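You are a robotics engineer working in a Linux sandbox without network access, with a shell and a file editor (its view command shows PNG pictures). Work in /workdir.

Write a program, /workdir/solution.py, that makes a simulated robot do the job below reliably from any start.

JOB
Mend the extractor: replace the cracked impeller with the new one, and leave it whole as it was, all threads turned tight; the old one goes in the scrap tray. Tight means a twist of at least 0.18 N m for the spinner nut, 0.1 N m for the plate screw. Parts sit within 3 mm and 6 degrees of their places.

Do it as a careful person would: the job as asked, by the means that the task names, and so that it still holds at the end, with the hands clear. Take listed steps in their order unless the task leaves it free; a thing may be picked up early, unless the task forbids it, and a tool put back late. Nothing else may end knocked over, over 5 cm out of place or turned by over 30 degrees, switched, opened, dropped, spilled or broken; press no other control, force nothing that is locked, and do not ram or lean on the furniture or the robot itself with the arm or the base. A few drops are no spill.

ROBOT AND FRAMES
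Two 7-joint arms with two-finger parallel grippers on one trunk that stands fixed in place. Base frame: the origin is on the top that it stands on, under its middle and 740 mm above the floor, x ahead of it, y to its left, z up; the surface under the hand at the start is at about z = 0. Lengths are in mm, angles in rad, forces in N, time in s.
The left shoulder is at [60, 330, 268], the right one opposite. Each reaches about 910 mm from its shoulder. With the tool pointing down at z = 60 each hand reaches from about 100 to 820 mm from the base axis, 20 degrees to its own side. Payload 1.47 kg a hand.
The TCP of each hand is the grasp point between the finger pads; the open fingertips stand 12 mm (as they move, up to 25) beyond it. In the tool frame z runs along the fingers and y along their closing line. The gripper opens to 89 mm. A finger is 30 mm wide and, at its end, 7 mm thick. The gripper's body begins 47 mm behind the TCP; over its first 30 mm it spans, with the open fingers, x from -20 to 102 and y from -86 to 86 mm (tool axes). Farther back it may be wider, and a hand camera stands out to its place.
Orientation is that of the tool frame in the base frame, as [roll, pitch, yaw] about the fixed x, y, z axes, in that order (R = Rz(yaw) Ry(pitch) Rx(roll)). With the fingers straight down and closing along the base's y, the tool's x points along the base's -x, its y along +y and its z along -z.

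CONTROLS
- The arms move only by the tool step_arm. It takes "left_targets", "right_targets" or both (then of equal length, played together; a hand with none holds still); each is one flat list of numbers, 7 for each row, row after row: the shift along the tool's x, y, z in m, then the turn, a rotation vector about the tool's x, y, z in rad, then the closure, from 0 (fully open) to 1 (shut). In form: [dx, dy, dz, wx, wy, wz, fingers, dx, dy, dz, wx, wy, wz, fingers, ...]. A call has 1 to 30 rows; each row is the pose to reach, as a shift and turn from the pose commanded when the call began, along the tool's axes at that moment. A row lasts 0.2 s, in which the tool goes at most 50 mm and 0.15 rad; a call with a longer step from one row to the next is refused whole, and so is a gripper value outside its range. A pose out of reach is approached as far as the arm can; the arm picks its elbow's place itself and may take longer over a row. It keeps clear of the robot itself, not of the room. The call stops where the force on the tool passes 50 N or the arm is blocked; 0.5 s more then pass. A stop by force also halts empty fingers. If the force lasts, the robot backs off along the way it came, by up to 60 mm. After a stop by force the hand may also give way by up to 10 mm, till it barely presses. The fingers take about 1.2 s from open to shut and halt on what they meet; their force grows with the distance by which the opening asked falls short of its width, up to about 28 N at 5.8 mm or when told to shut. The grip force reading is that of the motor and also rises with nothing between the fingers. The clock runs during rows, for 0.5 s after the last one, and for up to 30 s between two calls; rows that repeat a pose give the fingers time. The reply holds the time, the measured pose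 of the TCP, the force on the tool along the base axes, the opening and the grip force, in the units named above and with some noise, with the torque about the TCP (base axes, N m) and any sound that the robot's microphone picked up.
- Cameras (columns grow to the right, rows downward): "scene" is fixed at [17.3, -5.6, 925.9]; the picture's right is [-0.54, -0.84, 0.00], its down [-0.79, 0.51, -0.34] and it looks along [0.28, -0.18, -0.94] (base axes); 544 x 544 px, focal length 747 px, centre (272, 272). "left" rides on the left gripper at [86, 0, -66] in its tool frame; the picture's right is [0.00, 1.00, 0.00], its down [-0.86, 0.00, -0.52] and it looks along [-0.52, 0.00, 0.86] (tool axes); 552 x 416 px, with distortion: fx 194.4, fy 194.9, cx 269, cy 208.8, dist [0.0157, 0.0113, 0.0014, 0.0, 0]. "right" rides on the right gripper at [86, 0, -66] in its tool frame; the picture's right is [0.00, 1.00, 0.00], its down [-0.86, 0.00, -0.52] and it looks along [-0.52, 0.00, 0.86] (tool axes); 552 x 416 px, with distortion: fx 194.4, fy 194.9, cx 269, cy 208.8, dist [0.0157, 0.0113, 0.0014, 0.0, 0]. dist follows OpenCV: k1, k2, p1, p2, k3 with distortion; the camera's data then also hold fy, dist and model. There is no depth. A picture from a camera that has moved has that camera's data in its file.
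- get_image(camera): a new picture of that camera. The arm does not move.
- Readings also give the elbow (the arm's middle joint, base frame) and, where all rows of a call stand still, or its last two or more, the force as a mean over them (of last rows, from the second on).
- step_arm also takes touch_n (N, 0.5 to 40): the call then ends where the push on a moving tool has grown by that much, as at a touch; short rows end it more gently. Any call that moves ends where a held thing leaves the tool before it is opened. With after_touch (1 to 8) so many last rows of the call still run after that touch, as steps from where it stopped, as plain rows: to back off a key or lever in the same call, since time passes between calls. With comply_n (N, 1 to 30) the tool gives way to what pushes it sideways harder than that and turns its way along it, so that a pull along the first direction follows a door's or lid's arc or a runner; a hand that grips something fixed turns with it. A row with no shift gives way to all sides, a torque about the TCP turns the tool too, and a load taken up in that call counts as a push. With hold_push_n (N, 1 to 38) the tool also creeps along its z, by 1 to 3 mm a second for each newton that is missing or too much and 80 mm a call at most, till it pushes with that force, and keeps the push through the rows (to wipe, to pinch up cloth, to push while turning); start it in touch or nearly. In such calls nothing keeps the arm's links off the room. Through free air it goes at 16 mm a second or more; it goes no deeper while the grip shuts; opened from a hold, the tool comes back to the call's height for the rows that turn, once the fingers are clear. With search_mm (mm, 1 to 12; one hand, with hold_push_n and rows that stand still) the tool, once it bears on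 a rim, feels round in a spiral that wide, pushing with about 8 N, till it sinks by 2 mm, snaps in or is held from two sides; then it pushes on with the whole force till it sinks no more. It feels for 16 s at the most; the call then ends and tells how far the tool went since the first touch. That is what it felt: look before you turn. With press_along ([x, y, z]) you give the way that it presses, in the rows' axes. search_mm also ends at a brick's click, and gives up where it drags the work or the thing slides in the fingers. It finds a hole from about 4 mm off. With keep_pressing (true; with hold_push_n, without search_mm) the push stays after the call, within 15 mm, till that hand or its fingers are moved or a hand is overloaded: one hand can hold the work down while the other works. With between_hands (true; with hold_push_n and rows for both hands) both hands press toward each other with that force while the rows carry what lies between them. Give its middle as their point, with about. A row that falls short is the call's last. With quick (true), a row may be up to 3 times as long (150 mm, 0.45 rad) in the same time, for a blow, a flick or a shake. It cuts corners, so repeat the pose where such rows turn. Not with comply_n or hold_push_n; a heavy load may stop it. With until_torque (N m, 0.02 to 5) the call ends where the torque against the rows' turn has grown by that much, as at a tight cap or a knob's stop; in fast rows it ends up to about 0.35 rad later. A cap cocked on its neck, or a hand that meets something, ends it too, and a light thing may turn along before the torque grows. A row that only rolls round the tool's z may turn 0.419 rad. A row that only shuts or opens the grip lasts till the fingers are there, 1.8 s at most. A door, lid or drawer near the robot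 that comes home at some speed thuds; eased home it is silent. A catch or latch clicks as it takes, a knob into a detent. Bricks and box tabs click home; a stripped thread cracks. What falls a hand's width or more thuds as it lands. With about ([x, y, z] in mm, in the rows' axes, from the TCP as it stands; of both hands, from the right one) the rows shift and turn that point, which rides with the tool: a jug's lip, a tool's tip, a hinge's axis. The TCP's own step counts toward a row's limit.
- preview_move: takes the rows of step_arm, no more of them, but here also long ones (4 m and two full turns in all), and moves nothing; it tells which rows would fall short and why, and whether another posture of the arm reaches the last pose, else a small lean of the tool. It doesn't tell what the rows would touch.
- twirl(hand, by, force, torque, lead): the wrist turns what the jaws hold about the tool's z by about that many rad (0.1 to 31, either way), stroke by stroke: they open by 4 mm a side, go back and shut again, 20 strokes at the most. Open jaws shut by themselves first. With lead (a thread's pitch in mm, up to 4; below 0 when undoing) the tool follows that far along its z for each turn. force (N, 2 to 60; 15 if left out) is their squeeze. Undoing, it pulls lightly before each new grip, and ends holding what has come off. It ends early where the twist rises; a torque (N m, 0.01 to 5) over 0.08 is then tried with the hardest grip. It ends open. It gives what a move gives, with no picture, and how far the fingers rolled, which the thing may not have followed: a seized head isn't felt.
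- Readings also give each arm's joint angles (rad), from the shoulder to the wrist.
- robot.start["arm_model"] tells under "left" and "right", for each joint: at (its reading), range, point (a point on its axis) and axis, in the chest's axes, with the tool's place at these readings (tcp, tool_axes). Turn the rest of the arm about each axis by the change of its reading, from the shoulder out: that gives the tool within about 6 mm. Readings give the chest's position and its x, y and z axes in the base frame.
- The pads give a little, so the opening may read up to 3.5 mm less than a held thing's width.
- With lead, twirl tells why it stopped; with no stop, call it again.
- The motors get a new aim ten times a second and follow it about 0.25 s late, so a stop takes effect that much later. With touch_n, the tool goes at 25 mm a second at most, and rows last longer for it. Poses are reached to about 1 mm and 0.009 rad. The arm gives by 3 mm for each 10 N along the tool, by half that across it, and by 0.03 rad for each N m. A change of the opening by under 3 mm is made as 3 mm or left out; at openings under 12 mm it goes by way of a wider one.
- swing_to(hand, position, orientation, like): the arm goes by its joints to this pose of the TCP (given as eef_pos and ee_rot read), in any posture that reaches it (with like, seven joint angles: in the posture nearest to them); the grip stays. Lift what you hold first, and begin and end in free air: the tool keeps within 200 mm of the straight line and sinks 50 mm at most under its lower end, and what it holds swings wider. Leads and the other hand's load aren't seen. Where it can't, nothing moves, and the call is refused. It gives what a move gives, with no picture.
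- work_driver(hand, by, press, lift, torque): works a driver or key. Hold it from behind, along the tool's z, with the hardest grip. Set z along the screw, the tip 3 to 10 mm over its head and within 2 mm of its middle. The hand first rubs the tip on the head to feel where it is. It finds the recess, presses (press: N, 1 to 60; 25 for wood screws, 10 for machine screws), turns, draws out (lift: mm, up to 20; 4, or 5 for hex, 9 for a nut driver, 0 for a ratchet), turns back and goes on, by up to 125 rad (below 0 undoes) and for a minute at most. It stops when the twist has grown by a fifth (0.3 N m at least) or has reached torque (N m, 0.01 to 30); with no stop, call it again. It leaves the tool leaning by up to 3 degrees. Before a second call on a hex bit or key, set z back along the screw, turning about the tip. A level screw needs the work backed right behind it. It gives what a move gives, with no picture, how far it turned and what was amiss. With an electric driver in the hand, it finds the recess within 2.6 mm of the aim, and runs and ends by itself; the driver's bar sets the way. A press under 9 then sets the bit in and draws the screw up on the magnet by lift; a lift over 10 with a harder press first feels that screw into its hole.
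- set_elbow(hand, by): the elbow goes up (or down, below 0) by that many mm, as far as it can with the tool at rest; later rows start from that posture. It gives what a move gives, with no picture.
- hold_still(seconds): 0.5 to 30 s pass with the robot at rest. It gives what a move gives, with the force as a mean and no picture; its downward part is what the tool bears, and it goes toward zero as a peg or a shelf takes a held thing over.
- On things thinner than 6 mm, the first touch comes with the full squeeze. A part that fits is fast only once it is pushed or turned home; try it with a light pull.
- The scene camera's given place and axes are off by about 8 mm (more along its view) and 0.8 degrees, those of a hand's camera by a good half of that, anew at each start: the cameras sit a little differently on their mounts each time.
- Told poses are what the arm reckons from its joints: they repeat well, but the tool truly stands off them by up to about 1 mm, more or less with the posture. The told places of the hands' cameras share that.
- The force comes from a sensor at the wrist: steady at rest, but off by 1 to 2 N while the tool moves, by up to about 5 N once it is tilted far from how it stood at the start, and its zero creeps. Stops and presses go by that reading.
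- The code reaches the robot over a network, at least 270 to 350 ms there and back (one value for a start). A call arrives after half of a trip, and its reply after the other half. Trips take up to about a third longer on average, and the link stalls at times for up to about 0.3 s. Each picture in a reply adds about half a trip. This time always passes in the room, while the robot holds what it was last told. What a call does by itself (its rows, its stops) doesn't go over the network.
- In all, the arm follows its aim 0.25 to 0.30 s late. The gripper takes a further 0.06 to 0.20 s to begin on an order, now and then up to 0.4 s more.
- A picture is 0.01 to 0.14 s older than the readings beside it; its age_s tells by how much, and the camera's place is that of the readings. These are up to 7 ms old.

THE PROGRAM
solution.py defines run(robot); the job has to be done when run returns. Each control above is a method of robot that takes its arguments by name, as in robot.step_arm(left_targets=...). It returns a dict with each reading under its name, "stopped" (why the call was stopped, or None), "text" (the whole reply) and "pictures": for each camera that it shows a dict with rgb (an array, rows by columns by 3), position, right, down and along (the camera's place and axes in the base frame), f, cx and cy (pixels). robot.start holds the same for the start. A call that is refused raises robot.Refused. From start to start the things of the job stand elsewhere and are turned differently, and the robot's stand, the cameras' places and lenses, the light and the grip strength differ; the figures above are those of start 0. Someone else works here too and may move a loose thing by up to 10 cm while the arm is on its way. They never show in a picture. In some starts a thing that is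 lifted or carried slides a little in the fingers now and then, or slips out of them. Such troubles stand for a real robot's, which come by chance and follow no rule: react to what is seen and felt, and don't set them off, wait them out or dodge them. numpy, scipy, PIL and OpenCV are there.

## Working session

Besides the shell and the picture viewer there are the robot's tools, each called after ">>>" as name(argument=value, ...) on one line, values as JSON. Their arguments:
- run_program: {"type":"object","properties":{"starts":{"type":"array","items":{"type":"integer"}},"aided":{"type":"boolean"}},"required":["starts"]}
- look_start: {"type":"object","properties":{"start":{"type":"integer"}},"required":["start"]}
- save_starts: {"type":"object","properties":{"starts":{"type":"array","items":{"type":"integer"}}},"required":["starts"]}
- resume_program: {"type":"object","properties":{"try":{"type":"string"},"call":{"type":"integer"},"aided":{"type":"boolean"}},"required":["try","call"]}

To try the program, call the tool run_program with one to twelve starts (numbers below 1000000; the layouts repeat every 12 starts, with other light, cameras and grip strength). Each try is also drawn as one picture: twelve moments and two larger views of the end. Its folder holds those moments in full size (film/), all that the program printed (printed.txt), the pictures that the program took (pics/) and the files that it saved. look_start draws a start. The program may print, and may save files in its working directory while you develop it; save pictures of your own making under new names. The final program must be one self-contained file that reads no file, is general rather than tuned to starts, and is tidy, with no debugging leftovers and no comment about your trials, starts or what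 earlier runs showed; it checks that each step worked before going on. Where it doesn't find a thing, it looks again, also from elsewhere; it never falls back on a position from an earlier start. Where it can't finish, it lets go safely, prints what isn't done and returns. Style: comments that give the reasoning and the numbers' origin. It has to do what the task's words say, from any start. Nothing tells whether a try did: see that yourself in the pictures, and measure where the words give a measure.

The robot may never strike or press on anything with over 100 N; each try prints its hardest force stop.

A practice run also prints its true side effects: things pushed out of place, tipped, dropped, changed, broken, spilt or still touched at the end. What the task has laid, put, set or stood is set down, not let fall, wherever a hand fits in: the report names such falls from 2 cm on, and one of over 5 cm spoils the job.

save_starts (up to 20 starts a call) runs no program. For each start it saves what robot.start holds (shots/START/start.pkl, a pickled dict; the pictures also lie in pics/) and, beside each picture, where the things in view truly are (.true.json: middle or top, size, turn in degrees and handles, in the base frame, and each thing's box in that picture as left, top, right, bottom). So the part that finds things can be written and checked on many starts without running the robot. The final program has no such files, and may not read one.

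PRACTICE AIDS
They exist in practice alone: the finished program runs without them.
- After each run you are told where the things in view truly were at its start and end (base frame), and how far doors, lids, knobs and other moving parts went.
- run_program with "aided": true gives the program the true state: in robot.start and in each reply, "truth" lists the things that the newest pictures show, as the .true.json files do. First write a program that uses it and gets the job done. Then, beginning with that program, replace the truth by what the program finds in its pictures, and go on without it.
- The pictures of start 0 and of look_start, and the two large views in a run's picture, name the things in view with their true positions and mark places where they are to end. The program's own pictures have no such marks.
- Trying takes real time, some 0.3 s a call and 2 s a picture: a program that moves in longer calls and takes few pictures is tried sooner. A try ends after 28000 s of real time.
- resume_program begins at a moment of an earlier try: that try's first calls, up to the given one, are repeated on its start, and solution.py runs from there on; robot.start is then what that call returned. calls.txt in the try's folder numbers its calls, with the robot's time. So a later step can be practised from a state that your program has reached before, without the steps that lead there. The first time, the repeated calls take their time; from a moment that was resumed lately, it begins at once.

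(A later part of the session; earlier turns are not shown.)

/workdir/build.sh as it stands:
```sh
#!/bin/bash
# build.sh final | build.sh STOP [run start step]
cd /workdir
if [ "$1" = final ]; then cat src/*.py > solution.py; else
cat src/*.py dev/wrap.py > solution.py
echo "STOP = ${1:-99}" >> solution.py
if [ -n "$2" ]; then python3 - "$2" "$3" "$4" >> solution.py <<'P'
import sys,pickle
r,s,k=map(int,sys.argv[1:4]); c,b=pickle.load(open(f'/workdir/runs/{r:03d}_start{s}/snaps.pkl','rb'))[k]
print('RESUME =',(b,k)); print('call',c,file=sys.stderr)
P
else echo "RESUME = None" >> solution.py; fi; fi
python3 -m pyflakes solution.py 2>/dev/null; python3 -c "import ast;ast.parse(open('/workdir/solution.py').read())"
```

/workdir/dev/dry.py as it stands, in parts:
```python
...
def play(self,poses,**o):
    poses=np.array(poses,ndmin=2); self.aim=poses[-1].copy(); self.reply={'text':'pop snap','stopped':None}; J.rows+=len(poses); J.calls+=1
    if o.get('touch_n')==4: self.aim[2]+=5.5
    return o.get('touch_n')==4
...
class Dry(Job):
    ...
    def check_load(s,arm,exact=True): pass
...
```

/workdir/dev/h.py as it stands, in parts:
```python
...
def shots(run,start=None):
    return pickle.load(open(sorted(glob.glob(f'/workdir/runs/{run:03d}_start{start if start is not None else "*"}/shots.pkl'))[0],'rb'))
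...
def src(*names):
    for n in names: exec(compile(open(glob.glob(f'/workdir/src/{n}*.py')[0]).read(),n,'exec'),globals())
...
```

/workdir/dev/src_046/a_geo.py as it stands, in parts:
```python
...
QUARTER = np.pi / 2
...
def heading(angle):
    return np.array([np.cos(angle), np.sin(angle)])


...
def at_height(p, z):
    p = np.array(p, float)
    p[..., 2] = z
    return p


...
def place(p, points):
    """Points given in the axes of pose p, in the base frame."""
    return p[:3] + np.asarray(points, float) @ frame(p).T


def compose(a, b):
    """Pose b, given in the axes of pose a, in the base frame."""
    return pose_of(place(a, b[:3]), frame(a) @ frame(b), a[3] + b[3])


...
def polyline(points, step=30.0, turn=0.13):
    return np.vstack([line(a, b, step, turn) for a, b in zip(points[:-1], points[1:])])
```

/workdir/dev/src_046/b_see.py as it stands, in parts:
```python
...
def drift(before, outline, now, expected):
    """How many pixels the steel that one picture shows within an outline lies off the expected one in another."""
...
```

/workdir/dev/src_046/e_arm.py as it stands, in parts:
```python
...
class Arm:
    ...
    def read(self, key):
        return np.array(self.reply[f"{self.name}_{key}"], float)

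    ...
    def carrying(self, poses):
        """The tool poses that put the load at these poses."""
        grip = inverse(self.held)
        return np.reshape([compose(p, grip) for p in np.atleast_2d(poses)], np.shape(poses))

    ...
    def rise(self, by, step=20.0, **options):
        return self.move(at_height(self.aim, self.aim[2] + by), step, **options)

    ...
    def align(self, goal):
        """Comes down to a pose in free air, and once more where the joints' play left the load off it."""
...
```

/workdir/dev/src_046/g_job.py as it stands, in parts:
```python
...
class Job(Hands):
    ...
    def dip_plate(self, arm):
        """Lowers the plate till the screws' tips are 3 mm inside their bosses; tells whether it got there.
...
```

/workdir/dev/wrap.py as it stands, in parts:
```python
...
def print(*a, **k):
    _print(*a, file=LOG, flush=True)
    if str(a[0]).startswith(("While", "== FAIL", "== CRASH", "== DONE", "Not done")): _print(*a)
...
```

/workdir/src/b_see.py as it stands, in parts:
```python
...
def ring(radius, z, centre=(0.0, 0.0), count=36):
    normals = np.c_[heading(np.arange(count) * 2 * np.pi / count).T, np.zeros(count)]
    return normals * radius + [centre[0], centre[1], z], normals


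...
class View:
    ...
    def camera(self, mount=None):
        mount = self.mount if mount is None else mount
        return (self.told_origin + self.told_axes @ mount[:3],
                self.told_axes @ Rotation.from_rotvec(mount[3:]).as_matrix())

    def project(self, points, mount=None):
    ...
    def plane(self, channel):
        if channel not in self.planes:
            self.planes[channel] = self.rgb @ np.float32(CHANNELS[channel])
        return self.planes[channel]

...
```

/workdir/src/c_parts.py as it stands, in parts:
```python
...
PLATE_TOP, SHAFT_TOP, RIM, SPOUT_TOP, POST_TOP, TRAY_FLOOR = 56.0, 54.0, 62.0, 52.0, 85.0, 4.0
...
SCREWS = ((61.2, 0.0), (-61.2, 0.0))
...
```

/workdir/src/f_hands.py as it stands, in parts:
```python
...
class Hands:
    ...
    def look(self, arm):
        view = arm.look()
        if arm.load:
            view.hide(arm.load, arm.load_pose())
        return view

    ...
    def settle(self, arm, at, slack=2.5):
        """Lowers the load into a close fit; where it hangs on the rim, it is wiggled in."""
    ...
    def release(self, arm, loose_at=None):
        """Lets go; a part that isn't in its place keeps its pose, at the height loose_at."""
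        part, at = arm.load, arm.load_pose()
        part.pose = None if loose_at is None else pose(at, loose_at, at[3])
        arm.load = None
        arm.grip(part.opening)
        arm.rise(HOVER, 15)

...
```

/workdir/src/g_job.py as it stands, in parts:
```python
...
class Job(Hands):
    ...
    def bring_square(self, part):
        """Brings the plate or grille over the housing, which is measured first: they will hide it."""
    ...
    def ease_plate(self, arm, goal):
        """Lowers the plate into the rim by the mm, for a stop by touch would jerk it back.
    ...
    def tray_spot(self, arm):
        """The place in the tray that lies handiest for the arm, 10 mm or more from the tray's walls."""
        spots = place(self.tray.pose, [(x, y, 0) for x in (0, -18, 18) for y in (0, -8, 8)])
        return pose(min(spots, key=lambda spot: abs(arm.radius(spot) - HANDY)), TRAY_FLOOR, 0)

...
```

```bash
cd /workdir; diff -ru dev/src_046 src | head -330
```

```text
diff -ru dev/src_046/b_see.py src/b_see.py
--- dev/src_046/b_see.py	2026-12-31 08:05:39.903622651 +0000
+++ src/b_see.py	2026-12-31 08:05:39.943549809 +0000
@@ -35,14 +35,15 @@
 
     half, height: the box around it, with more boxes (x, y, half x, half y, top) in extra;
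     period: the turn after which its edges look the same (0: round);
-    grip: height of the TCP over its underside, the hand's turn, the part's width there, and the
-    opening to come in with; home: the height of its underside in the fan.
+    grip: height of the TCP over its underside, the part's width there, and the opening to come in
+    with; home: the height of its underside in the fan.
     """
 
-    def __init__(self, name, half, height, period, edges, grip=(0, 0, 0, 0), home=0.0, extra=()):
+    def __init__(self, name, half, height, period, edges, grip=(0, 0, 0), home=0.0, extra=()):
         self.name, self.half, self.height = name, np.broadcast_to(half, 2), height
         self.period, self.edges, self.home = period, edges, home
-        self.grip_height, self.grip_turn, self.grip_width, self.opening = grip
+        self.grip_height, self.grip_width, self.opening = grip
+        self.grip_turns = np.arange(0, 6.28, period or np.pi / 8)  # the hand's yaws, from the part's
         self.boxes = [(0, 0, *self.half, height), *extra]
         outline = square(self.half, 0, 8)[0] if period else ring(self.half[0], 0, count=12)[0]
         corners = [(x, y, 0) for x in (-self.half[0], self.half[0]) for y in (-self.half[1], self.half[1])]
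@@ -168,16 +169,6 @@
         return found, across, visible, visible & (best == inside) & (peak > 5)  # 5: above the grain
 
 
-def drift(before, outline, now, expected):
-    """How many pixels the steel that one picture shows within an outline lies off the expected one in another."""
-    outline, expected = before.project(outline), now.project(expected)
-    size = int(np.ptp(outline, axis=0).max()) + 2
-    patch, window = (cv2.resize(cv2.getRectSubPix(view.plane("steel"), (side, side), pixels.mean(0)), None, fx=3, fy=3)
-                     for view, pixels, side in ((before, outline, size), (now, expected, size + 16)))
-    _, likeness, _, corner = cv2.minMaxLoc(cv2.matchTemplate(window, patch, cv2.TM_CCOEFF_NORMED))
-    return np.hypot(*np.divide(corner, 3) - 8) if likeness > 0.6 else np.inf
-
-
 def grid(centre, half, cell, z):
     """A level grid of points; rows run along y, columns along x."""
     half = np.broadcast_to(half, 2)
diff -ru dev/src_046/c_parts.py src/c_parts.py
--- dev/src_046/c_parts.py	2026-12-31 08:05:39.903265361 +0000
+++ src/c_parts.py	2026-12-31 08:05:39.944448260 +0000
@@ -4,7 +4,9 @@
 SCREWS = ((61.2, 0.0), (-61.2, 0.0))
 SCREW_IN, SCREW_OUT = 57.0, 63.0  # height of the driver's tip in a screw that is tight or free
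 SCREW_RECESS, SCREW_PITCH = 3.0, 1.0
-SCREWS_LAND = 58.0  # the plate's height at which the free screws that hang from it land on their threads
+SCREW_HANG = 10.0  # how far a free screw hangs below the plate: it meets its boss as the plate meets the rim
+SCREWS_LAND = 58.0  # the plate's height at which its screws land on their threads
+PLATE_DIPPED = 56.5  # a little lower, where a screw that missed its hole leans but can't yet fall
 SCREW_TURNS = 6.55  # the thread's six turns, and half a turn to be sure
 NUT_PITCH, NUT_TURNS = 1.25, 6.4
 BORE = (-33.0, 27.5)  # the driver's place in its stand
@@ -21,20 +23,22 @@
     rings = [[Edge(ring(39.75, 34), channel, 8.5, foot=ring(39.75, 32.7))] for channel in ("white", "green")]
     parts = housing, grille, plate, nut, old, new, _, stand, driver = [
         Part("housing", 80, RIM, QUARTER, [Edge(square(78, 59.7, 20), "white", 4.0)], extra=[SPOUT]),
-        Part("grille", 80, 32, QUARTER, louvres + [Edge(square(21, 31, 6), "white")], (43, 0, 42, 62), 57.7),
+        Part("grille", 80, 32, QUARTER, louvres + [Edge(square(21, 31, 6), "white")], (43, 42, 62), 57.7),
         Part("plate", 75.5, 15, QUARTER, [Edge(square(75.5, 2.7, 20), "blue", foot=square(75.5, 0, 20))],
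-             (20.5, QUARTER / 2, 82, OPEN), 52.0),
-        Part("nut", 14, 20, 0, [Edge(ring(11.8, 15.5), "red", foot=ring(13.3, 0))], (30, 0, 27.6, 44), 42.0),
-        Part("old impeller", 44, 34, 0, rings[0], (38, 0, 23.3, 38), 12.0),
-        Part("new impeller", 44, 34, 0, rings[1], (38, 0, 23.3, 38), 12.0),
+             (20.5, 82, OPEN), 52.0),
+        Part("nut", 14, 20, 0, [Edge(ring(11.8, 15.5), "red", foot=ring(13.3, 0))], (30, 27.6, 44), 42.0),
+        Part("old impeller", 44, 34, 0, rings[0], (38, 23.3, 38), 12.0),
+        Part("new impeller", 44, 34, 0, rings[1], (38, 23.3, 38), 12.0),
         Part("tray", (75, 65), 30, np.pi, [Edge(square((75, 65), 30), "red", foot=square((72, 62), 0))]),
         Part("stand", (55, 47.5), 32, np.pi, [Edge(square((55, 47.5), 12), "wood", foot=square((55, 47.5), 0))],
              extra=[(*BORE, 18, 18, POST_TOP)]),
-        Part("driver", 17, 205, QUARTER, handle, (172, 0, 31.7, 55), 12.0),
+        Part("driver", 17, 205, QUARTER, handle, (172, 31.7, 55), 12.0),
     ]
     for part in (grille, plate, nut, old, new):
         part.host = housing
     driver.host, driver.seat[:2] = stand, BORE
+    # The fingers close as nearly along the line of the screws as these allow, or a screw's pull would tilt the plate.
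+    plate.grip_turns = QUARTER * np.array([0.75, 1.25, 2.75, 3.25])
     old.play = new.play = np.array([4, 1, 2, 0, 0.03, 0.003])
     nut.play = np.array([4, 1, 0.5, 0, 0, 0])  # too small for a picture to tell its lean
     return parts
diff -ru dev/src_046/f_hands.py src/f_hands.py
--- dev/src_046/f_hands.py	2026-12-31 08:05:39.903730181 +0000
+++ src/f_hands.py	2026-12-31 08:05:39.945213021 +0000
@@ -113,10 +113,7 @@
         raise Trouble(f"the {part.name} fell and is not to be seen")
 
     def check_load(self, arm, exact=True):
-        """Measures how the load lies in the fingers, where it may have slid, and returns the picture.
-
-        Only an exact job needs to see it.
-        """
+        """Measures how the load lies in the fingers, where it may have slid. Only an exact job needs to see it."""
         part, view = arm.load, arm.look()
         grip = pose((0, 0), part.grip_height, -arm.held[3])
 
@@ -135,14 +132,13 @@
             raise Trouble(f"the {part.name} is not in the hand as it should be")
         if share >= 0.4:
             arm.held = compose(inverse(view.tool), found)
-        return view
 
     # ------------------------------------------------------------------------------ gripping
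 
     def grips(self, arm, part, at, lean=0.0):
         """Tool poses that grip the part at that pose, the room that each has, and how handy each is."""
         height = at[2] + part.grip_height + 12 * abs(lean)  # a leaning fingertip dips with its corner
-        yaws = arm.unwound(at, at[3] + part.grip_turn + np.arange(0, 6.28, part.period or np.pi / 8))
+        yaws = arm.unwound(at, at[3] + part.grip_turns)
         tools = np.array([pose(at, height, yaw, lean * heading(yaw)) for yaw in yaws])
         room = np.min([self.room.clearance(arm, tools + [0, 0, up, 0, 0, 0], part.opening, [at, part.at])
                        for up in (0, 90)], 0)
@@ -241,9 +237,8 @@
         circle = arm.carrying(compose(arm.aim, arm.held) + radius * steps)
         arm.play(polyline([arm.aim, *circle, arm.aim], turn=0.14), hold_push_n=force)
 
-    def seat(self, arm, at, above, slack=2.5):
-        """Lowers the load into a close fit from that height; where it hangs on the rim, it is wiggled in."""
-        arm.align(arm.carrying(at_height(at, above)))
+    def settle(self, arm, at, slack=2.5):
+        """Lowers the load into a close fit; where it hangs on the rim, it is wiggled in."""
         twist = 0.014 if arm.load in (self.plate, self.grille) else 0  # 1 mm at their edges
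         for radius in (1.0, 1.5, 2.2, 3.0):
             if self.lower(arm, at) < slack:
@@ -252,6 +247,10 @@
         if self.lower(arm, at) > slack:
             raise Trouble(f"the {arm.load.name} doesn't go into its place")
 
+    def seat(self, arm, at, above, slack=2.5):
+        arm.align(arm.carrying(at_height(at, above)))
+        self.settle(arm, at, slack)
+
     def release(self, arm, loose_at=None):
         """Lets go; a part that isn't in its place keeps its pose, at the height loose_at."""
         part, at = arm.load, arm.load_pose()
@@ -262,7 +261,7 @@
 
     def can_park(self, arm, part):
         """Whether the arm has some choice of spots for the part."""
-        return len(list(islice(self.room.free_spots(arm, part, arm.rest, -part.grip_turn), 6))) == 6
+        return len(list(islice(self.room.free_spots(arm, part, arm.rest, -part.grip_turns[0]), 6))) == 6
 
     def park(self, arm, near=None):
         """Sets the load down on a free spot of the table."""
@@ -271,7 +270,7 @@
             if self.room.table_room(at[None]) and self.bring(arm, at):
                 self.check_load(arm, exact=False)
                 arm.move(arm.carrying(at_height(at, 50)), 15)
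-                if self.lower(arm, at) < 8:
+                if self.lower(arm, at) < SCREW_HANG + 3:
                     return self.release(arm, 0)
                 arm.move(arm.carrying(at_height(at, CARRY)), 15)
                 self.room.table &= np.linalg.norm(MAP - at[:3], axis=-1) > part.half[0]  # something lies there
diff -ru dev/src_046/g_job.py src/g_job.py
--- dev/src_046/g_job.py	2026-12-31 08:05:39.903957701 +0000
+++ src/g_job.py	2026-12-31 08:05:39.945683071 +0000
@@ -233,7 +233,6 @@
         if self.closed:
             return
         arm, at = self.bring_square(self.grille)
-        self.check_load(arm)
         self.seat(arm, at, RIM + 4, 6)
         for force in (3, 3, 12, 22, 32, 38):
             if force == 3:
@@ -264,6 +263,7 @@
         at = self.bring_handily(arm, at_height(self.housing.pose, part.home))
         if at is None:
             raise Trouble(f"there is no way to the housing with the {part.name}")
+        self.check_load(arm)
         return arm, at
 
     # ------------------------------------------------------------------------------ threads
@@ -553,52 +553,56 @@
             self.caught = [True, True]
             raise
 
-    def dip_plate(self, arm):
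-        """Lowers the plate till the screws' tips are 3 mm inside their bosses; tells whether it got there.
+    def ease_plate(self, arm, goal):
+        """Lowers the plate into the rim by the mm, for a stop by touch would jerk it back.
 
-        It goes by the mm, for a stop by touch would jerk it back. Where it bears on the rim, it is led
-        along a spiral, by which the arm's spring sets it in by 2 mm and no further.
+        Where it bears on the rim, it is led along a spiral, by which the arm's spring sets it in.
         """
-        angles, spirals = np.linspace(0, 5 * np.pi, 28), [3.0, 2.2, 1.5]
+        angles, radii = np.linspace(0, 5 * np.pi, 28), [3.0, 2.2, 1.5]
         spiral = np.zeros((28, 6))
         spiral[:, :2], spiral[:, 3] = heading(angles).T, 0.01 * np.sin(3 * angles)
-        for _ in range(24):
-            left = arm.load_pose()[2] - SCREWS_LAND - 1.2
-            if left < 0.3:
+        for at in line(compose(arm.aim, arm.held), goal, 1, 0.008):
+            arm.play(arm.carrying(at))
+            while arm.push > 2:
+                if not radii:
+                    raise Trouble("the plate doesn't go into the rim")
+                turns = at + spiral * np.linspace(radii.pop(), 0, 28)[:, None]
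+                arm.play(polyline([arm.aim, *arm.carrying(turns)], turn=0.14))
+
+    def rocked(self, level, side, height):
+        """The pose of the dipped plate with the screw on one side raised to that height, its tip still over its boss."""
+        lean = -side * heading(self.housing.pose[3]) * (height - level[2]) / (2 * SCREWS[0][0])
+        return pose(level[:2] + SCREW_HANG * lean, (height + level[2]) / 2, level[3], lean)
+
+    def screw_clings(self, arm, level, side, idle):
+        """Raises one side of the plate till its screw holds it back, or else hangs free again."""
+        for height in np.arange(SCREWS_LAND - 0.6, SCREWS_LAND + 3, 0.6):
+            arm.play(arm.carrying(self.rocked(level, side, height)))
+            if idle - arm.push > 1.8:  # it would let go at 4 N
                 return True
-            if arm.push < 2:
-                arm.rise(-np.clip(left, 0.5, 1))
-            elif spirals:
-                radii = np.linspace(spirals.pop(), 0, 28)[:, None]
-                arm.play(polyline([arm.aim, *arm.carrying(compose(arm.aim, arm.held) + radii * spiral)], turn=0.14))
-            else:
-                break
+        arm.move(arm.carrying(self.rocked(level, side, RIM + 2)), 0.5)
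         return False
 
-    def screws_stray(self, arm, hanging):
-        """By how many pixels the screws' heads lie off where they belong, given a picture of them hanging free."""
-        view, risen = arm.look(), [0, 0, max(SCREWS_LAND - arm.load_pose()[2], 0)]
-        heads = [place(arm.held, ring(4.7, 7, screw)[0]) for screw in SCREWS]
-        return max(drift(hanging, place(hanging.tool, head), view, place(view.tool, head) + risen) for head in heads)
-
     def put_on_plate(self):
-        """A screw may land beside its hole, and would topple as the plate goes on down; its head shows that early."""
+        """One screw in ten lands beside its hole, and would topple as the plate goes on down.
+
+        One that is in its hole clings to its thread, so each side is lifted and lowered till it does.
+        """
         if self.plate.pose is None:
             return
         arm, at = self.bring_square(self.plate)
-        for _ in range(12):
-            hanging = self.check_load(arm)
-            arm.align(arm.carrying(at_height(at, RIM + 2.5)))
-            if self.dip_plate(arm):
-                at = pose(arm.load_pose(), at[2], arm.load_pose()[3])  # the rim has centred it
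-                if self.screws_stray(arm, hanging) < 2.2:  # a screw that has missed is 3 pixels off or more
-                    for radius in (0.3, 0.6, 1.0, 1.0):
-                        if arm.load_pose()[2] > at[2] + 1.2:
-                            self.wiggle(arm, radius, 0.01)
-                    if arm.load_pose()[2] < at[2] + 2 and self.screws_stray(arm, hanging) < 4.5:
-                        return self.release(arm)
-            arm.rise(RIM + 6 - arm.load_pose()[2], 1, touch_n=20)  # a screw that has landed clings with 7 N
-        raise Trouble("the plate and its screws don't go into their places")
+        arm.align(arm.carrying(at_height(at, RIM + 2.5)))
+        idle = arm.push
+        self.ease_plate(arm, at_height(at, PLATE_DIPPED))
+        level = pose(arm.load_pose(), PLATE_DIPPED, arm.load_pose()[3])  # the rim has centred it
+        for side in (1, -1):
+            for _ in range(5):
+                clings = self.screw_clings(arm, level, side, idle)
+                self.ease_plate(arm, level)
+                if clings:
+                    break
+        self.settle(arm, at_height(level, at[2]), 2)
+        self.release(arm)
 
     def tray_spot(self, arm):
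         """The place in the tray that lies handiest for the arm, 10 mm or more from the tray's walls."""
```

```bash
cd /workdir; cat dev/h.py dev/ed.py dev/lg.sh; cat dev/e75.py; for r in 042 046; do for d in runs/${r}_start*; do echo -n "$d: "; awk '/^== STEP 8/{f=1} /^== STEP 9/{f=0} f' $d/log.txt | grep -E " (lower|wiggle|dip_plate) " | tail -1 | cut -c1-130; done; done
```

```text
import sys,glob,pickle,json,time
import numpy as np, cv2
np.set_printoptions(precision=2, suppress=True, linewidth=220)
def shots(run,start=None):
    return pickle.load(open(sorted(glob.glob(f'/workdir/runs/{run:03d}_start{start if start is not None else "*"}/shots.pkl'))[0],'rb'))
def save(fn,ims,cols):
    ims=[np.dstack([i]*3) if i.ndim==2 else i for i in ims]
    h=max(i.shape[0] for i in ims);w=max(i.shape[1] for i in ims)
    W=np.zeros((h*((len(ims)+cols-1)//cols),w*cols,3),np.uint8)
    for k,i in enumerate(ims): W[h*(k//cols):h*(k//cols)+i.shape[0],w*(k%cols):w*(k%cols)+i.shape[1]]=np.clip(i,0,255)
    cv2.imwrite(fn,W[...,::-1])
def truth(S,name):
    for P in S:
        for t in P.get('truth') or []:
            if t['name']==name and 'centre' in t: return np.r_[t['centre'],t['yaw']]
def src(*names):
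    for n in names: exec(compile(open(glob.glob(f'/workdir/src/{n}*.py')[0]).read(),n,'exec'),globals())
def view(P,mount=None):
    o=np.array(P['position']);C=np.array([P['right'],P['down'],P['along']]).T
    a=np.arctan2(.52,.854); M=np.array([[0,1,0],[-np.cos(a),0,-np.sin(a)],[-np.sin(a),0,np.cos(a)]]).T
    tool=P['pose'] if 'pose' in P else pose_of(P['p'],P['R']@FLIP,0)
    return View(P,tool,P['w'],np.zeros(6) if mount is None else mount)
def draw(v,part,p,scale=2,box=None):
    im=cv2.resize(v.rgb.astype(np.uint8),None,fx=scale,fy=scale,interpolation=cv2.INTER_CUBIC)
    im[cv2.resize(v.clear,None,fx=scale,fy=scale)==0,2]=255
    eye=(v.camera()[0]-p[:3])@frame(p); allp=[]
    for e in part.edges:
        pts=e.points
        if e.foot is not None: pts=np.where((np.sum((eye-pts)*e.normals,1)>0)[:,None],e.foot,pts)
        uv=(v.project(place(p,pts))+.5)*scale-.5; allp.append(uv)
        for q in uv: cv2.circle(im,(int(q[0]*8),int(q[1]*8)),10,(255,0,255),-1,cv2.LINE_AA,3)
    if box:
        c=np.vstack(allp).mean(0); im=cv2.getRectSubPix(im,(box,box),(float(c[0]),float(c[1])))
    return im
def fake(tool,w=89,rgb=None):
    a=np.arctan2(.52,.854); M=np.array([[0,1,0],[-np.cos(a),0,-np.sin(a)],[-np.sin(a),0,np.cos(a)]]).T
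    R=frame(tool)@FLIP; C=R@M
    P=dict(rgb=np.zeros((416,552,3),np.uint8) if rgb is None else rgb,position=tool[:3]+R@[86.4,0,-66.6],right=C[:,0],down=C[:,1],along=C[:,2],f=194.4,fy=194.9,cx=269,cy=208.8,dist=[0.0157,0.0113,0.0014,0,0])
    return View(P,tool,w,np.zeros(6))
def unproject(v,uv):
    K=np.array([[v.focal[0],0,v.centre[0]],[0,v.focal[1],v.centre[1]],[0,0,1]]); o,C=v.camera()
    xy=cv2.undistortPoints(np.array(uv,float).reshape(-1,1,2),K,v.dist).reshape(-1,2); d=np.c_[xy,np.ones(len(xy))]@C.T
    return o,d
def onplane(v,uv,p,axis,val):
    o,d=unproject(v,uv); F=frame(p); o=(o-p[:3])@F; d=d@F
    return o+d*((val-o[axis])/d[:,axis])[:,None]
def flat(v,p,z,half,cell):
    G=grid((0,0),half,cell,z); return v.sample(v.rgb,v.project(place(p,G)))[::-1]
class Stub:
    class Refused(Exception): pass
    def __init__(s): s.start=pickle.load(open(sorted(glob.glob('/workdir/shots/*/start.pkl'))[0],'rb'))
def offjob(run,start,k='end'):
    job=Job(Stub()); S=pickle.loads(pickle.load(open(f'/workdir/runs/{run:03d}_start{start}/snaps.pkl','rb'))[k][1])
    for p in job.room.parts: p.pose=S['parts'].get(p.name)
    for a in job.arms:
        d=S['arms'][a.name]; a.mount[:]=d['mount']; a.aim=a.rest.copy(); a.opening=89
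    job.room.easel,job.room.table,w=S['room']
    job.room.walls=w if len(w)==3 else (*w,max(MAP[job.room.table][:,0].max(),595 if start%12==4 else 0))
    if run<=35:
        e,w=job.room.easel,job.room.walls; job.room.easel=None; job.room.walls=(-1e9,1e9,1e9); x,y,_=MAP[job.room.table].T
        job.room.table|=(job.room.distance(MAP)<20)&np.all((MAP>=[x.min(),y.min(),0])&(MAP<=[x.max(),y.max(),0]),-1); job.room.easel,job.room.walls=e,w
    vars(job).update(S['job']); return job
def sub(fn, old, new):
    import glob; fn=glob.glob('/workdir/src/'+fn+'*.py')[0] if len(fn)==1 else fn
    s=open(fn).read(); assert s.count(old)==1,(fn,old[:60],s.count(old)); open(fn,'w').write(s.replace(old,new))
def between(fn, a, b, new):
    import glob; fn=glob.glob('/workdir/src/'+fn+'*.py')[0] if len(fn)==1 else fn
    s=open(fn).read(); assert s.count(a)==1,(fn,a,s.count(a)); i=s.index(a); j=s.index(b,i); open(fn,'w').write(s[:i]+new+s[j:])
#!/bin/bash
# lg.sh run start from to [exclude]
awk -v a=$3 -v b=$4 '{ if (match($0,/^  #[0-9]+/)) c=substr($0,4,RLENGTH-3)+0; if (c>=a && c<=b) print }' /workdir/runs/0$1_start$2/log.txt | grep -vE "${5:-search}" | sed 's/: the force on the tool.*/ TOUCH/; s/: the torque grew.*/ TORQ/; s/ J-\?[0-9]*\/-\?[0-9]*\/-\?[0-9]*//; s/(right hand)//; s/(left hand)//; s/^ *//; s/  */ /g' | cut -c1-170
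exec(open('dev/h.py').read()); src('a','b','c')
L=[]
for run,starts in ((39,range(72,84)),(42,range(96,108)),(45,range(120,132))):
    for s in starts:
        S=shots(run,s); first=True
        for k,P in enumerate(S):
            if P['load']=='plate' and 'check_load' in P['who'] and P['step'] in(3,8):
                if run==45 and not first: continue
                first=False; L.append((run,s,P))
print(len(L))
for half in (75.5,75,74.5,74):
    plate=Part("plate", 75.5, 15, QUARTER, [Edge(square(half, 4, 20), "blue", foot=square(half, 0, 20))],(20.5, QUARTER / 2, 82, OPEN), 52.0)
    out={3:[],8:[]}
    for run,s,P in L:
        v=view(P,P['mount']); held=P['held']; ab=pose((0,0),20.5,-held[3])
        p,sh=fit([v],plate,compose(P['pose'],held),plate.play*[1,1,1,1,0,0],6,about=ab)
        h=compose(inverse(P['pose']),p)
        hs=[]
        for sc in SCREWS:
            h0=compose(p,pose(sc,5,0)); q,a=fit([v],SCREW_HEAD,h0,np.array([3,3,0,0,0,0]),5)
            hs.append((np.linalg.norm(h0[:3]-v.camera()[0]),a,(q-h0)[:3]@frame(P['pose'])))
        d,a,o=min(hs,key=lambda x:x[0])
        out[P['step']].append(np.r_[h[:3],np.degrees(h[3]-held[3]),sh,o[0] if a>.6 else np.nan])
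    for st in (3,8): print(half,st,len(out[st]),np.nanmedian(out[st],0),np.nanstd(out[st],0))
runs/042_start100:   #514 t1136 l lower n5 t3 (256.4 -63.7 73.1 y-83.9 l-0.0,-0.0) F[-0.1 -0.6 -0.3] Mz0.03 w82.1 J10/24/134 row 5 (left hand): the f
runs/042_start101: runs/042_start102:   #452 t918 r lower n5 t3 (175.9 -46.1 73.1 y12.4 l-0.0,0.0) F[-0.4  0.  -0.3] Mz-0.01 w81.9 J-16/36/160 row 5 (right hand): the f
runs/042_start103:   #446 t907 l lower n1 t3 (168.3 122.0 72.6 y-50.6 l0.4,-0.0) F[ 0.5 -0.4 -1.1] Mz-0.01 w82.1 J-32/15/174 row 1 (left hand): the f
runs/042_start104:   #467 t970 r lower n5 t3 (192.1 -135.6 73.5 y92.2 l0.1,0.2) F[-0.3 -0.5 -1.4] Mz0.01 w82.1 J-32/7/174 row 5 (right hand): the for
runs/042_start105:   #434 t893 l lower n5 t3 (176.2 112.8 73.1 y-50.5 l0.6,0.1) F[-0.1 -0.8  0.1] Mz0.03 w82.1 J-29/19/171 row 5 (left hand): the for
runs/042_start106: runs/042_start107:   #471 t972 l lower n5 t3 (211.3 -189.1 73.0 y-42.2 l-0.1,-0.3) F[ 0.3 -0.1 -1. ] Mz0.02 w81.9 J26/23/110 row 5 (left hand): the f
runs/042_start96: runs/042_start97:   #470 t987 l lower n1 t3 (166.1 -154.5 72.5 y-73.0 l-0.1,-0.1) F[-0.9  0.6 -0.2] Mz-0.01 w81.9 J20/30/121 row 1 (left hand): the 
runs/042_start98:   #471 t1069 r lower n1 t3 (176.7 -99.8 72.3 y61.3 l0.1,-0.0) F[-0.1 -0.1  1. ] Mz0.01 w81.9 J-26/21/169 row 1 (right hand): the f
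runs/042_start99: runs/046_start132: runs/046_start133:   #1847 t3284 r wiggle n18 h3 (162.5 -160.7 85.4 y14.0 l6.1,1.3) F[-0.9  0.5  0. ] Mz-0.01 w29.5 J-48/37/174 row 6 (right hand): t
runs/046_start134:   #651 t1364 r wiggle n18 h3 (173.1 -102.2 72.7 y60.2 l-3.1,-6.0) F[ 0.  -2.6  4.7] Mz0.12 w82.0 J-33/20/176  
runs/046_start135:   #991 t1905 l lower n40 t3 (587.0 163.9 20.3 y147.1 l0.2,0.1) F[-0.3  0.3  0.4] Mz-0.04 w82.0 J32/6/108 row 20 (left hand): the f
runs/046_start136: runs/046_start137:   #1563 t2646 r lower n14 t3 (401.0 -520.4 21.0 y-58.0 l0.2,-0.2) F[-0.3  0.7  0.6] Mz0.00 w82.0 J11/31/145 row 14 (right hand): t
runs/046_start138:   #643 t1264 r wiggle n18 h3 (177.0 -48.3 72.1 y9.9 l-0.1,-0.1) F[-0.1 -0.6 -0.3] Mz-0.02 w82.1 J-17/37/161  
runs/046_start139:   #888 t1669 r wiggle n18 h3 (166.5 123.6 72.8 y40.6 l-2.9,-2.6) F[ 0.3 -0.6  3. ] Mz0.10 w82.0 J14/33/131  
runs/046_start140:   #676 t1370 r wiggle n18 h3 (195.6 -130.4 72.5 y95.2 l-0.8,7.3) F[-1.8 -1.2  2.7] Mz-0.05 w82.1 J-24/13/168  
runs/046_start141:   #3127 t5517 l lower n14 t3 (120.6 601.0 25.8 y106.0 l-1.0,3.1) F[-2.7 -1.2 -2.7] Mz0.00 w81.1 J-7/15/165 row 14 (left hand): the
runs/046_start142:   #3759 t6394 l wiggle n18 h3 (153.4 -156.9 75.6 y49.6 l0.8,1.3) F[-1.9  1.6  1.7] Mz0.00 w81.9 J17/17/123  
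runs/046_start143: 
```

```bash
cd /workdir; for s in 138; do awk '/^== STEP 8/{f=1} /^== STEP 9/{f=0} f' runs/046_start$s/log.txt | sed 's/ J-\?[0-9]*\/-\?[0-9]*\/-\?[0-9]*//' | cut -c1-150 | sed -n 14,60p; done; cat dev/e76.py
```

```text
  #618 t1225 r fetch n14 t5 (362.0 -500.2 20.2 y-29.6 l-0.1,-0.0) F[ 0.1 -0.9 -0.1] Mz-0.01 w88.8  
  #619 t1227 r grip n1  (361.5 -500.1 20.0 y-29.7 l-0.1,-0.0) F[-0.8 -0.3  0.6] Mz-0.04 w82.1  
  #620 t1230 r lift n10 t7 (361.6 -500.1 44.1 y-29.7 l-0.2,0.0) F[-0.2 -0.7 -1.4] Mz0.00 w82.1  
  #621 t1232 r lift n5  (361.2 -499.7 98.8 y-29.7 l-0.2,0.0) F[-0.3 -0.7 -1.2] Mz0.00 w82.1  
  #623 t1237 r travel n22  (173.6 -49.1 97.9 y10.0 l-0.0,0.1) F[-0.2 -1.2 -1.3] Mz0.00 w82.1  
      screws [([123.0, -14.0, 77.0], [68.0, 86.0], 0), ([224.0, -83.0, 77.0], [68.0, 86.0], 0)]
    fit[74] plate x1 (172.2 -50.2 77.8 y-34.7 l-0.0,0.1) share 0.94 moved 1.8 err [-1.82 -1.15] dyaw 0.3 true z [77.0, 93.0] tilt 0
    fit[74] plate x1 (172.3 -50.2 77.6 y-34.7 l0.3,0.1) share 0.94 moved 1.7 err [-1.63 -1.17] dyaw 0.3 true z [77.0, 93.0] tilt 0
    fit[74] plate x1 (172.2 -50.2 77.8 y-34.7 l-0.0,0.1) share 0.94 moved 4.5 err [-1.82 -1.16] dyaw 0.3 true z [77.0, 93.0] tilt 0
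    fit[74] plate x1 (172.3 -50.2 77.6 y-34.7 l0.3,0.1) share 0.94 moved 4.6 err [-1.64 -1.17] dyaw 0.3 true z [77.0, 93.0] tilt 0
    fit[74] plate x1 (172.2 -50.2 77.8 y-34.7 l-0.0,0.1) share 0.94 moved 7.6 err [-1.82 -1.15] dyaw 0.3 true z [77.0, 93.0] tilt 0
    fit[74] plate x1 (172.3 -50.2 77.5 y-34.7 l0.3,0.1) share 0.94 moved 7.5 err [-1.61 -1.17] dyaw 0.3 true z [77.0, 93.0] tilt 0
  #625 t1240 r align n3  (175.9 -47.9 84.6 y9.9 l0.1,0.1) F[-0.1 -0.9 -1. ] Mz0.01 w82.1  
  #626 t1241 r align n3  (176.8 -48.6 84.7 y9.9 l-0.0,0.1) F[-0.2 -0.9 -1.4] Mz-0.01 w82.1  
  #627 t1242 r dip_plate n1  (176.8 -48.7 83.1 y9.9 l0.1,0.1) F[-0.2 -1.1 -1.2] Mz-0.01 w82.1  
  #628 t1243 r dip_plate n1  (176.8 -48.7 82.8 y9.9 l-0.0,0.1) F[-0.2 -0.9 -1.1] Mz0.00 w82.1  
  #629 t1244 r dip_plate n1  (176.8 -49.0 81.1 y9.9 l0.1,0.1) F[-0.3 -0.9 -1. ] Mz-0.01 w82.1  
  #630 t1246 r dip_plate n1  (176.8 -48.9 80.6 y9.9 l0.1,0.1) F[-0.4 -0.9 -1.3] Mz-0.01 w82.1  
  #631 t1247 r dip_plate n1  (177.1 -48.7 78.9 y9.9 l-0.0,0.1) F[-0.1 -0.9 -1.3] Mz-0.01 w82.1  
      screws [([126.0, -14.0, 58.0], [49.0, 67.0], 0), ([226.0, -84.0, 58.0], [49.0, 67.0], 0)]
X   stray 2.7 z 58.8 [(58, 0), (58, 0)] [(59.0, 0)]
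  #633 t1250 r put_on_plate n10 t20 (176.4 -48.9 88.4 y10.0 l-0.0,0.1) F[-0.3 -0.7 -1.3] Mz-0.01 w82.1  
      screws [([126.0, -14.0, 67.0], [58.0, 76.0], 0), ([226.0, -84.0, 67.0], [58.0, 76.0], 0)]
    fit[76] plate x1 (175.1 -49.8 67.9 y-34.7 l-0.0,0.1) share 0.94 moved 0.4 err [-0.87 -0.83] dyaw 0.3 true z [68.0, 83.0] tilt 0
    fit[76] plate x1 (175.3 -49.8 67.6 y-34.7 l0.3,0.1) share 0.94 moved 0.7 err [-0.68 -0.83] dyaw 0.3 true z [68.0, 83.0] tilt 0
    fit[76] plate x1 (175.1 -49.8 67.9 y-34.7 l-0.0,0.1) share 0.94 moved 6.2 err [-0.87 -0.83] dyaw 0.3 true z [68.0, 83.0] tilt 0
    fit[76] plate x1 (175.3 -49.9 67.7 y-34.7 l0.3,0.1) share 0.94 moved 6.3 err [-0.69 -0.84] dyaw 0.3 true z [68.0, 83.0] tilt 0
    fit[76] plate x1 (175.1 -49.8 67.9 y-34.7 l-0.0,0.1) share 0.94 moved 5.8 err [-0.87 -0.83] dyaw 0.3 true z [68.0, 83.0] tilt 0
    fit[76] plate x1 (175.3 -49.8 67.6 y-34.7 l0.3,0.1) share 0.94 moved 5.7 err [-0.67 -0.83] dyaw 0.3 true z [68.0, 83.0] tilt 0
  #635 t1252 r align n3  (176.5 -48.9 84.7 y9.9 l-0.0,0.1) F[-0.2 -0.8 -1.3] Mz-0.01 w82.1  
  #636 t1254 r dip_plate n1  (176.6 -48.8 84.4 y9.9 l-0.0,0.1) F[-0.2 -0.6 -1.4] Mz-0.01 w82.1  
  #637 t1255 r dip_plate n1  (176.5 -48.7 82.7 y9.9 l0.1,0.1) F[-0.3 -0.7 -1.3] Mz0.00 w82.1  
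  #638 t1256 r dip_plate n1  (176.5 -48.8 82.4 y10.0 l-0.0,0.1) F[-0.5 -0.7 -1. ] Mz-0.01 w82.1  
  #639 t1257 r dip_plate n1  (176.6 -48.9 80.9 y9.9 l0.1,0.1) F[-0.2 -0.9 -1.2] Mz-0.01 w82.1  
  #640 t1258 r dip_plate n1  (176.6 -48.8 80.7 y9.9 l-0.0,0.1) F[-0.2 -0.5 -1.2] Mz-0.02 w82.1  
  #641 t1259 r dip_plate n1  (176.5 -48.9 78.6 y9.9 l0.1,0.1) F[-0.1 -0.6 -1.1] Mz-0.01 w82.1  
      screws [([126.0, -14.0, 59.0], [49.0, 68.0], 1), ([226.0, -83.0, 57.0], [48.0, 66.0], 0)]
X   stray 1.7 z 58.1 [(59, 1), (57, 0)] [(59.0, 1)]
  #643 t1264 r wiggle n18 h3 (177.0 -48.3 72.1 y9.9 l-0.1,-0.1) F[-0.1 -0.6 -0.3] Mz-0.02 w82.1  
      screws [([126.0, -14.0, 57.0], [48.0, 66.0], 0), ([227.0, -83.0, 57.0], [48.0, 66.0], 0)]
X   stray 1.7 z 51.6 [(57, 0), (57, 0)] [(52.0, 0)]
  #645 t1266 r grip n1  (176.3 -49.0 71.0 y9.9 l-0.1,-0.1) F[-0.4 -0.7 -0.4] Mz0.00 w88.8  
  #646 t1268 r release n5  (177.0 -48.6 137.9 y9.9 l-0.1,-0.1) F[ 0.  -0.8 -0.5] Mz0.01 w88.8  
exec(open('dev/h.py').read()); src('a','b','c')
rows=[]
for s in range(120,132):
    S=shots(45,s); ref=None
    for k,P in enumerate(S):
        if P['load']!='plate' or P['step']!=3: continue
        v=view(P,P['mount']); g=compose(P['pose'],P['held'])
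        if 'check_load' in P['who']:
            if g[2]>66: ref=v
            continue
        if ref is None or P['w']<86 or g[2]>53: continue
        held=P['held']+[0,0,1.3,0,0,0]; g=compose(P['pose'],held)
        tr=[t for t in P['truth'] if t['name']=='plate screw']; o=[]
        for sc in SCREWS:
            head=ring(4.7,7,sc)[0]
            t=min(tr,key=lambda t:np.linalg.norm(place(g,(*sc,0))[:2]-t['centre'][:2]))
            rows.append((t['tilt'],round(drift(ref,place(compose(ref.tool,held),head),v,place(g,head)+[0,0,max(58-g[2],0)]),1)))
print('upright',sorted(d for t,d in rows if t<3)); print('tilted',[r for r in rows if r[0]>=3])
```

```bash
cd /workdir; cp -r src dev/src_047; cat > /tmp/ed.py <<'P'
exec(open('dev/ed.py').read())
between('g','    def ease_plate(self','    def tray_spot(','''    def dip_plate(self, arm, at):
        """Sets the plate just into the rim; tells whether it and its screws got there untouched.

        A screw that lands beside its hole is too light to be felt, but its head moves: by 1.3 pixels for each mm.
        """
        arm.align(arm.carrying(at_height(at, RIM + 2.5)))
        hanging, idle = arm.look(), arm.push
        arm.play([arm.carrying(at_height(compose(arm.aim, arm.held), PLATE_DIPPED))] * 3)
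        dipped, heads = arm.look(), [place(arm.held, ring(4.7, 7, screw)[0]) for screw in SCREWS]
        moved = max(drift(hanging, dipped, place(hanging.tool, head)) for head in heads)
        return moved < 0.8 and arm.push - idle < 1.2

    def put_on_plate(self):
        """A screw that missed its hole would topple as the plate goes on down, so the plate is dipped in first.

        After a miss it is led along a shrinking spiral, which sweeps the rim and the screws to their middles.
        """
        if self.plate.pose is None:
            return
        arm, at = self.bring_square(self.plate)
        angles = np.linspace(0, 5 * np.pi, 28)
        spiral = np.zeros((28, 6))
        spiral[:, :2], spiral[:, 3] = heading(angles).T, 0.01 * np.sin(3 * angles)
        for radius in (1.5, 1.5, 2.2, 1.5, 3.0, 1.5, 2.2, 1.5):
            if self.dip_plate(arm, at):
                break
            turns = compose(arm.aim, arm.held) + spiral * np.linspace(radius, 0, 28)[:, None]
            arm.play(polyline([arm.aim, *arm.carrying(turns)], turn=0.14))
            arm.rise(7, 2)
            self.check_load(arm)
        self.settle(arm, at, 2)
        self.release(arm)

''')
sub('c','''SCREWS_LAND = 58.0  # the plate's height at which its screws land on their threads
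PLATE_DIPPED = 56.5  # a little lower, where a screw that missed its hole leans but can't yet fall
''','''PLATE_DIPPED = 60.3  # the plate's height where both are just in, 2 mm before the screws land on their threads
''')
sub('c','''    # The fingers close as nearly along the line of the screws as these allow, or a screw's pull would tilt the plate.
    plate.grip_turns = QUARTER * np.array([0.75, 1.25, 2.75, 3.25])
''','''    plate.grip_turns += QUARTER / 2  # on the diagonal, clear of its bars and screws, with both screws in view
''')
sub('b','''def grid(centre, half, cell, z):''','''def drift(before, now, outline):
    """How many pixels the steel within an outline has moved between two pictures of one camera."""
    outline = before.project(outline)
    size = int(np.ptp(outline, axis=0).max()) + 3
    patch, window = (cv2.resize(cv2.getRectSubPix(view.plane("steel"), (side, side), outline.mean(0)), None,
                                fx=6, fy=6, interpolation=cv2.INTER_CUBIC)
                     for view, side in ((before, size), (now, size + 8)))
    _, likeness, _, corner = cv2.minMaxLoc(cv2.matchTemplate(window, patch, cv2.TM_CCOEFF_NORMED))
    return np.hypot(*np.divide(corner, 6) - 4) if likeness > 0.7 else np.inf


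def grid(centre, half, cell, z):''')
P
python3 /tmp/ed.py
cat > dev/e80.py <<'P'
exec(open('dev/h.py').read()); src('a','b','c')
# noise floor: two check_load pictures of the hanging plate in one grip (park) vs. next
for run,starts in ((46,range(132,144)),):
  for s in starts:
    try: S=shots(run,s)
    except Exception: continue
    L=[P for P in S if P['load']=='plate' and P['step']==8][:7]
    if len(L)<2: continue
    a=L[0]; va=view(a,a['mount'])
    out=[]
    for P in L[1:]:
        v=view(P,P['mount']); held=L[1]['held']
        out.append((round(compose(P['pose'],P['held'])[2],1),[round(drift(va,v,place(va.tool,place(held,ring(4.7,7,sc)[0]))),1) for sc in SCREWS],[t['tilt'] for t in P['truth'] if t['name']=='plate screw']))
    print(s,*[ '%s %s %s|'%(z,np.array(d),t) for z,d,t in out])
P
python3 dev/e80.py; cat dev/dry.py | head -60
```

```text
133 59.3 [0.2 0.2] [68, 78]| 51.8 [0.2 inf] [68, 78]| 67.0 [0.3 0.4] [68, 78]| 59.4 [0.2 0.7] [68, 78]| 51.8 [0.2 inf] [68, 78]| 67.2 [0.3 0.4] [68, 78]|
134 58.1 [inf 0.7] [0, 21]| 68.0 [3.7 3. ] [4, 4]| 59.5 [inf 4.3] [0, 3]| 68.3 [inf 5.1] [4, 4]| 59.1 [inf  5.] [0, 0]| 51.5 [inf 1.2] [0, 0]|
137 59.2 [3.1 3.7] [43, 0]| 67.9 [3.6 5.5] [43, 4]| 59.0 [4.2 5.5] [46, 0]| 51.6 [3.2 5.5] [46, 0]| 67.2 [4.2 5.5] [46, 0]| 58.9 [4.1 5.4] [46, 1]|
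138 58.8 [2.8 0.5] [0, 0]| 68.3 [2.7 0.2] [0, 0]| 58.1 [1.2 1.3] [1, 0]| 51.6 [inf inf] [0, 0]|
139 59.1 [2.  0.5] [0, 1]| 52.4 [inf inf] [0, 0]| 67.6 [inf 4.5] [5, 5]| 59.1 [inf 2.7] [1, 0]| 68.3 [2.3 1. ] [5, 5]| 59.2 [inf  2.] [1, 0]|
140 58.8 [1.3 2.4] [2, 0]| 68.5 [4.2 5.5] [5, 5]| 59.0 [inf inf] [2, 0]| 67.9 [inf inf] [2, 2]| 59.4 [inf 4.2] [14, 0]| 67.9 [inf inf] [0, 0]|
141 59.3 [1.  0.2] [180, 78]| 51.1 [1.1 0.3] [180, 78]| 66.5 [1.  0.8] [180, 78]| 59.3 [0.7 1.1] [180, 78]| 50.8 [0.8 1.2] [180, 78]| 66.6 [1.9 1.5] [180, 78]|
142 59.0 [0.5 0.2] [67, 78]| 51.9 [0.2 0.2] [66, 78]| 66.3 [0.4 0.3] [66, 78]| 59.0 [0.2 0.2] [66, 77]| 52.1 [0.3 0.2] [66, 78]| 66.7 [0.3 0.2] [66, 78]|
# planning dry run: the robot is replaced by perfect instant motion
import sys; sys.path.insert(0,'/workdir/dev')
MAIN=__name__=='__main__'
import h; from h import *; src(*'abcdefg'); globals().update(vars(h))
LOG=[]
Job.screw_clings=lambda *a:True
def play(self,poses,**o):
    poses=np.array(poses,ndmin=2); self.aim=poses[-1].copy(); self.reply={'text':'pop snap','stopped':None}; J.rows+=len(poses); J.calls+=1
    if o.get('touch_n')==4: self.aim[2]+=5.5
    return o.get('touch_n')==4
Arm.play=play; Arm.pose=property(lambda s:s.aim.copy()); Arm.push=0.0
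def width(s):
    if s.opening: return s.opening
    return s.load.grip_width if s.load else getattr(J,'want',0)
Arm.width=property(width); Arm.twist=0.0; Arm.tare=lambda s:None
Arm.reaches=lambda s,way: bool(arm_balls(s,polyline([s.aim,*way]),30)[2].min()>-3)
class Dry(Job):
    def locate(s,arm,part): pass
    def check_load(s,arm,exact=True): pass
    def gauge_driver(s,arm,mark,at,beside): return at
    def lower(s,arm,at,force=3,step=4): arm.aim[2]+=at[2]-arm.load_pose()[2]; return 0
    def fetch(s,part,ch):
        s.want=part.grip_width; arm=super().fetch(part,ch); l=np.hypot(*arm.aim[4:])
        LOG.append('%s:%s%s'%(part.name[:3],arm.name[0],'(%.2f)'%l if l>0.02 else '')); return arm
    def park(s,arm,near=None):
        p=arm.load; super().park(arm,near); LOG.append('@%d,%d'%tuple(p.pose[:2]))
    def turn_screw(s,arm,k,undo):
        a,b=s.begin_strokes(arm,place(s.housing.pose,(*SCREWS[k],0)),(SCREW_IN,CARRY),undo); LOG.append('q%d'%round(abs(a-b)/QUARTER))
        arm.roll(b,0.4); s.turns[k]=7*undo; s.tight[k]=not undo; return True
    def nut_holds(s,arm): return s.nut.seat[2]<49.9 or s.step>7
    def tighten(s,arm,end,*a): arm.roll(end,0.4); return s.nut.seat[2]<42.5
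    def slide_fan(s,way): LOG.append('slide%d,%d'%tuple(way[-1][:2])); super().slide_fan(way)
def dry(run,start,change=None):
    global J
    real=h.Job; h.Job=Dry; Arm.pose=P0; J=job=offjob(run,start,1); h.Job=real; Arm.pose=property(lambda s:s.aim.copy())
    job.rows=job.calls=0; LOG.clear(); t0=time.process_time()
    job.tight=[True,True]; job.turns=[0,0]; job.slid=np.zeros(6); job.nut_on=True
    if change and not change(job): return None
    ok=True
    for k,(name,step) in enumerate(job.steps()):
        if k==0: continue
        job.step=k+1
        if not job.attempt(name,step): ok=False; break
        if k==6: job.new.seat[2]=12
    print(start,start%12,'ok' if ok else 'FAIL','cpu %.0f'%(time.process_time()-t0),' '.join(LOG),flush=True); return job
P0=property(lambda s: pose((300,0),300,0))
if MAIN:
    for s in map(int,sys.argv[2:]): dry(int(sys.argv[1]),s)
```

```bash
cd /workdir; sed -i 's/^Job.screw_clings=.*/Job.dip_plate=lambda *a:True/' dev/dry.py; cat >> dev/wrap.py <<'P'
_drift = drift
def drift(*a):
    d = _drift(*a); print("X   drift %.2f" % d); return d
P
timeout 250 python3 dev/dry.py 42 96 103; ./build.sh 99; tail -8 solution.py
```

```text
96 0 ok cpu 5 gri:l @320,160 dri:r q3 q3 pla:l @400,360 nut:r @340,-60 old:l(0.12) new:l nut:l pla:l dri:r q3 q3 gri:l
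103 7 ok cpu 9 slide100,-40 gri:l(0.20) gri:l @280,440 dri:l q3 q3 pla:l @480,420 nut:l @200,-220 old:r new:r nut:l pla:l dri:l q3 q3 gri:l slide-100,40 gri:l(0.20)
    except Exception: print("== CRASH"); print(traceback.format_exc()); _print(traceback.format_exc()[-500:])
    snaps["end"] = (CALLS[0], pickle.dumps(snapshot(job)))
    pickle.dump(SHOTS, open("shots.pkl", "wb")); pickle.dump(snaps, open("snaps.pkl", "wb"))
_drift = drift
def drift(*a):
    d = _drift(*a); print("X   drift %.2f" % d); return d
STOP = 99
RESUME = None
```

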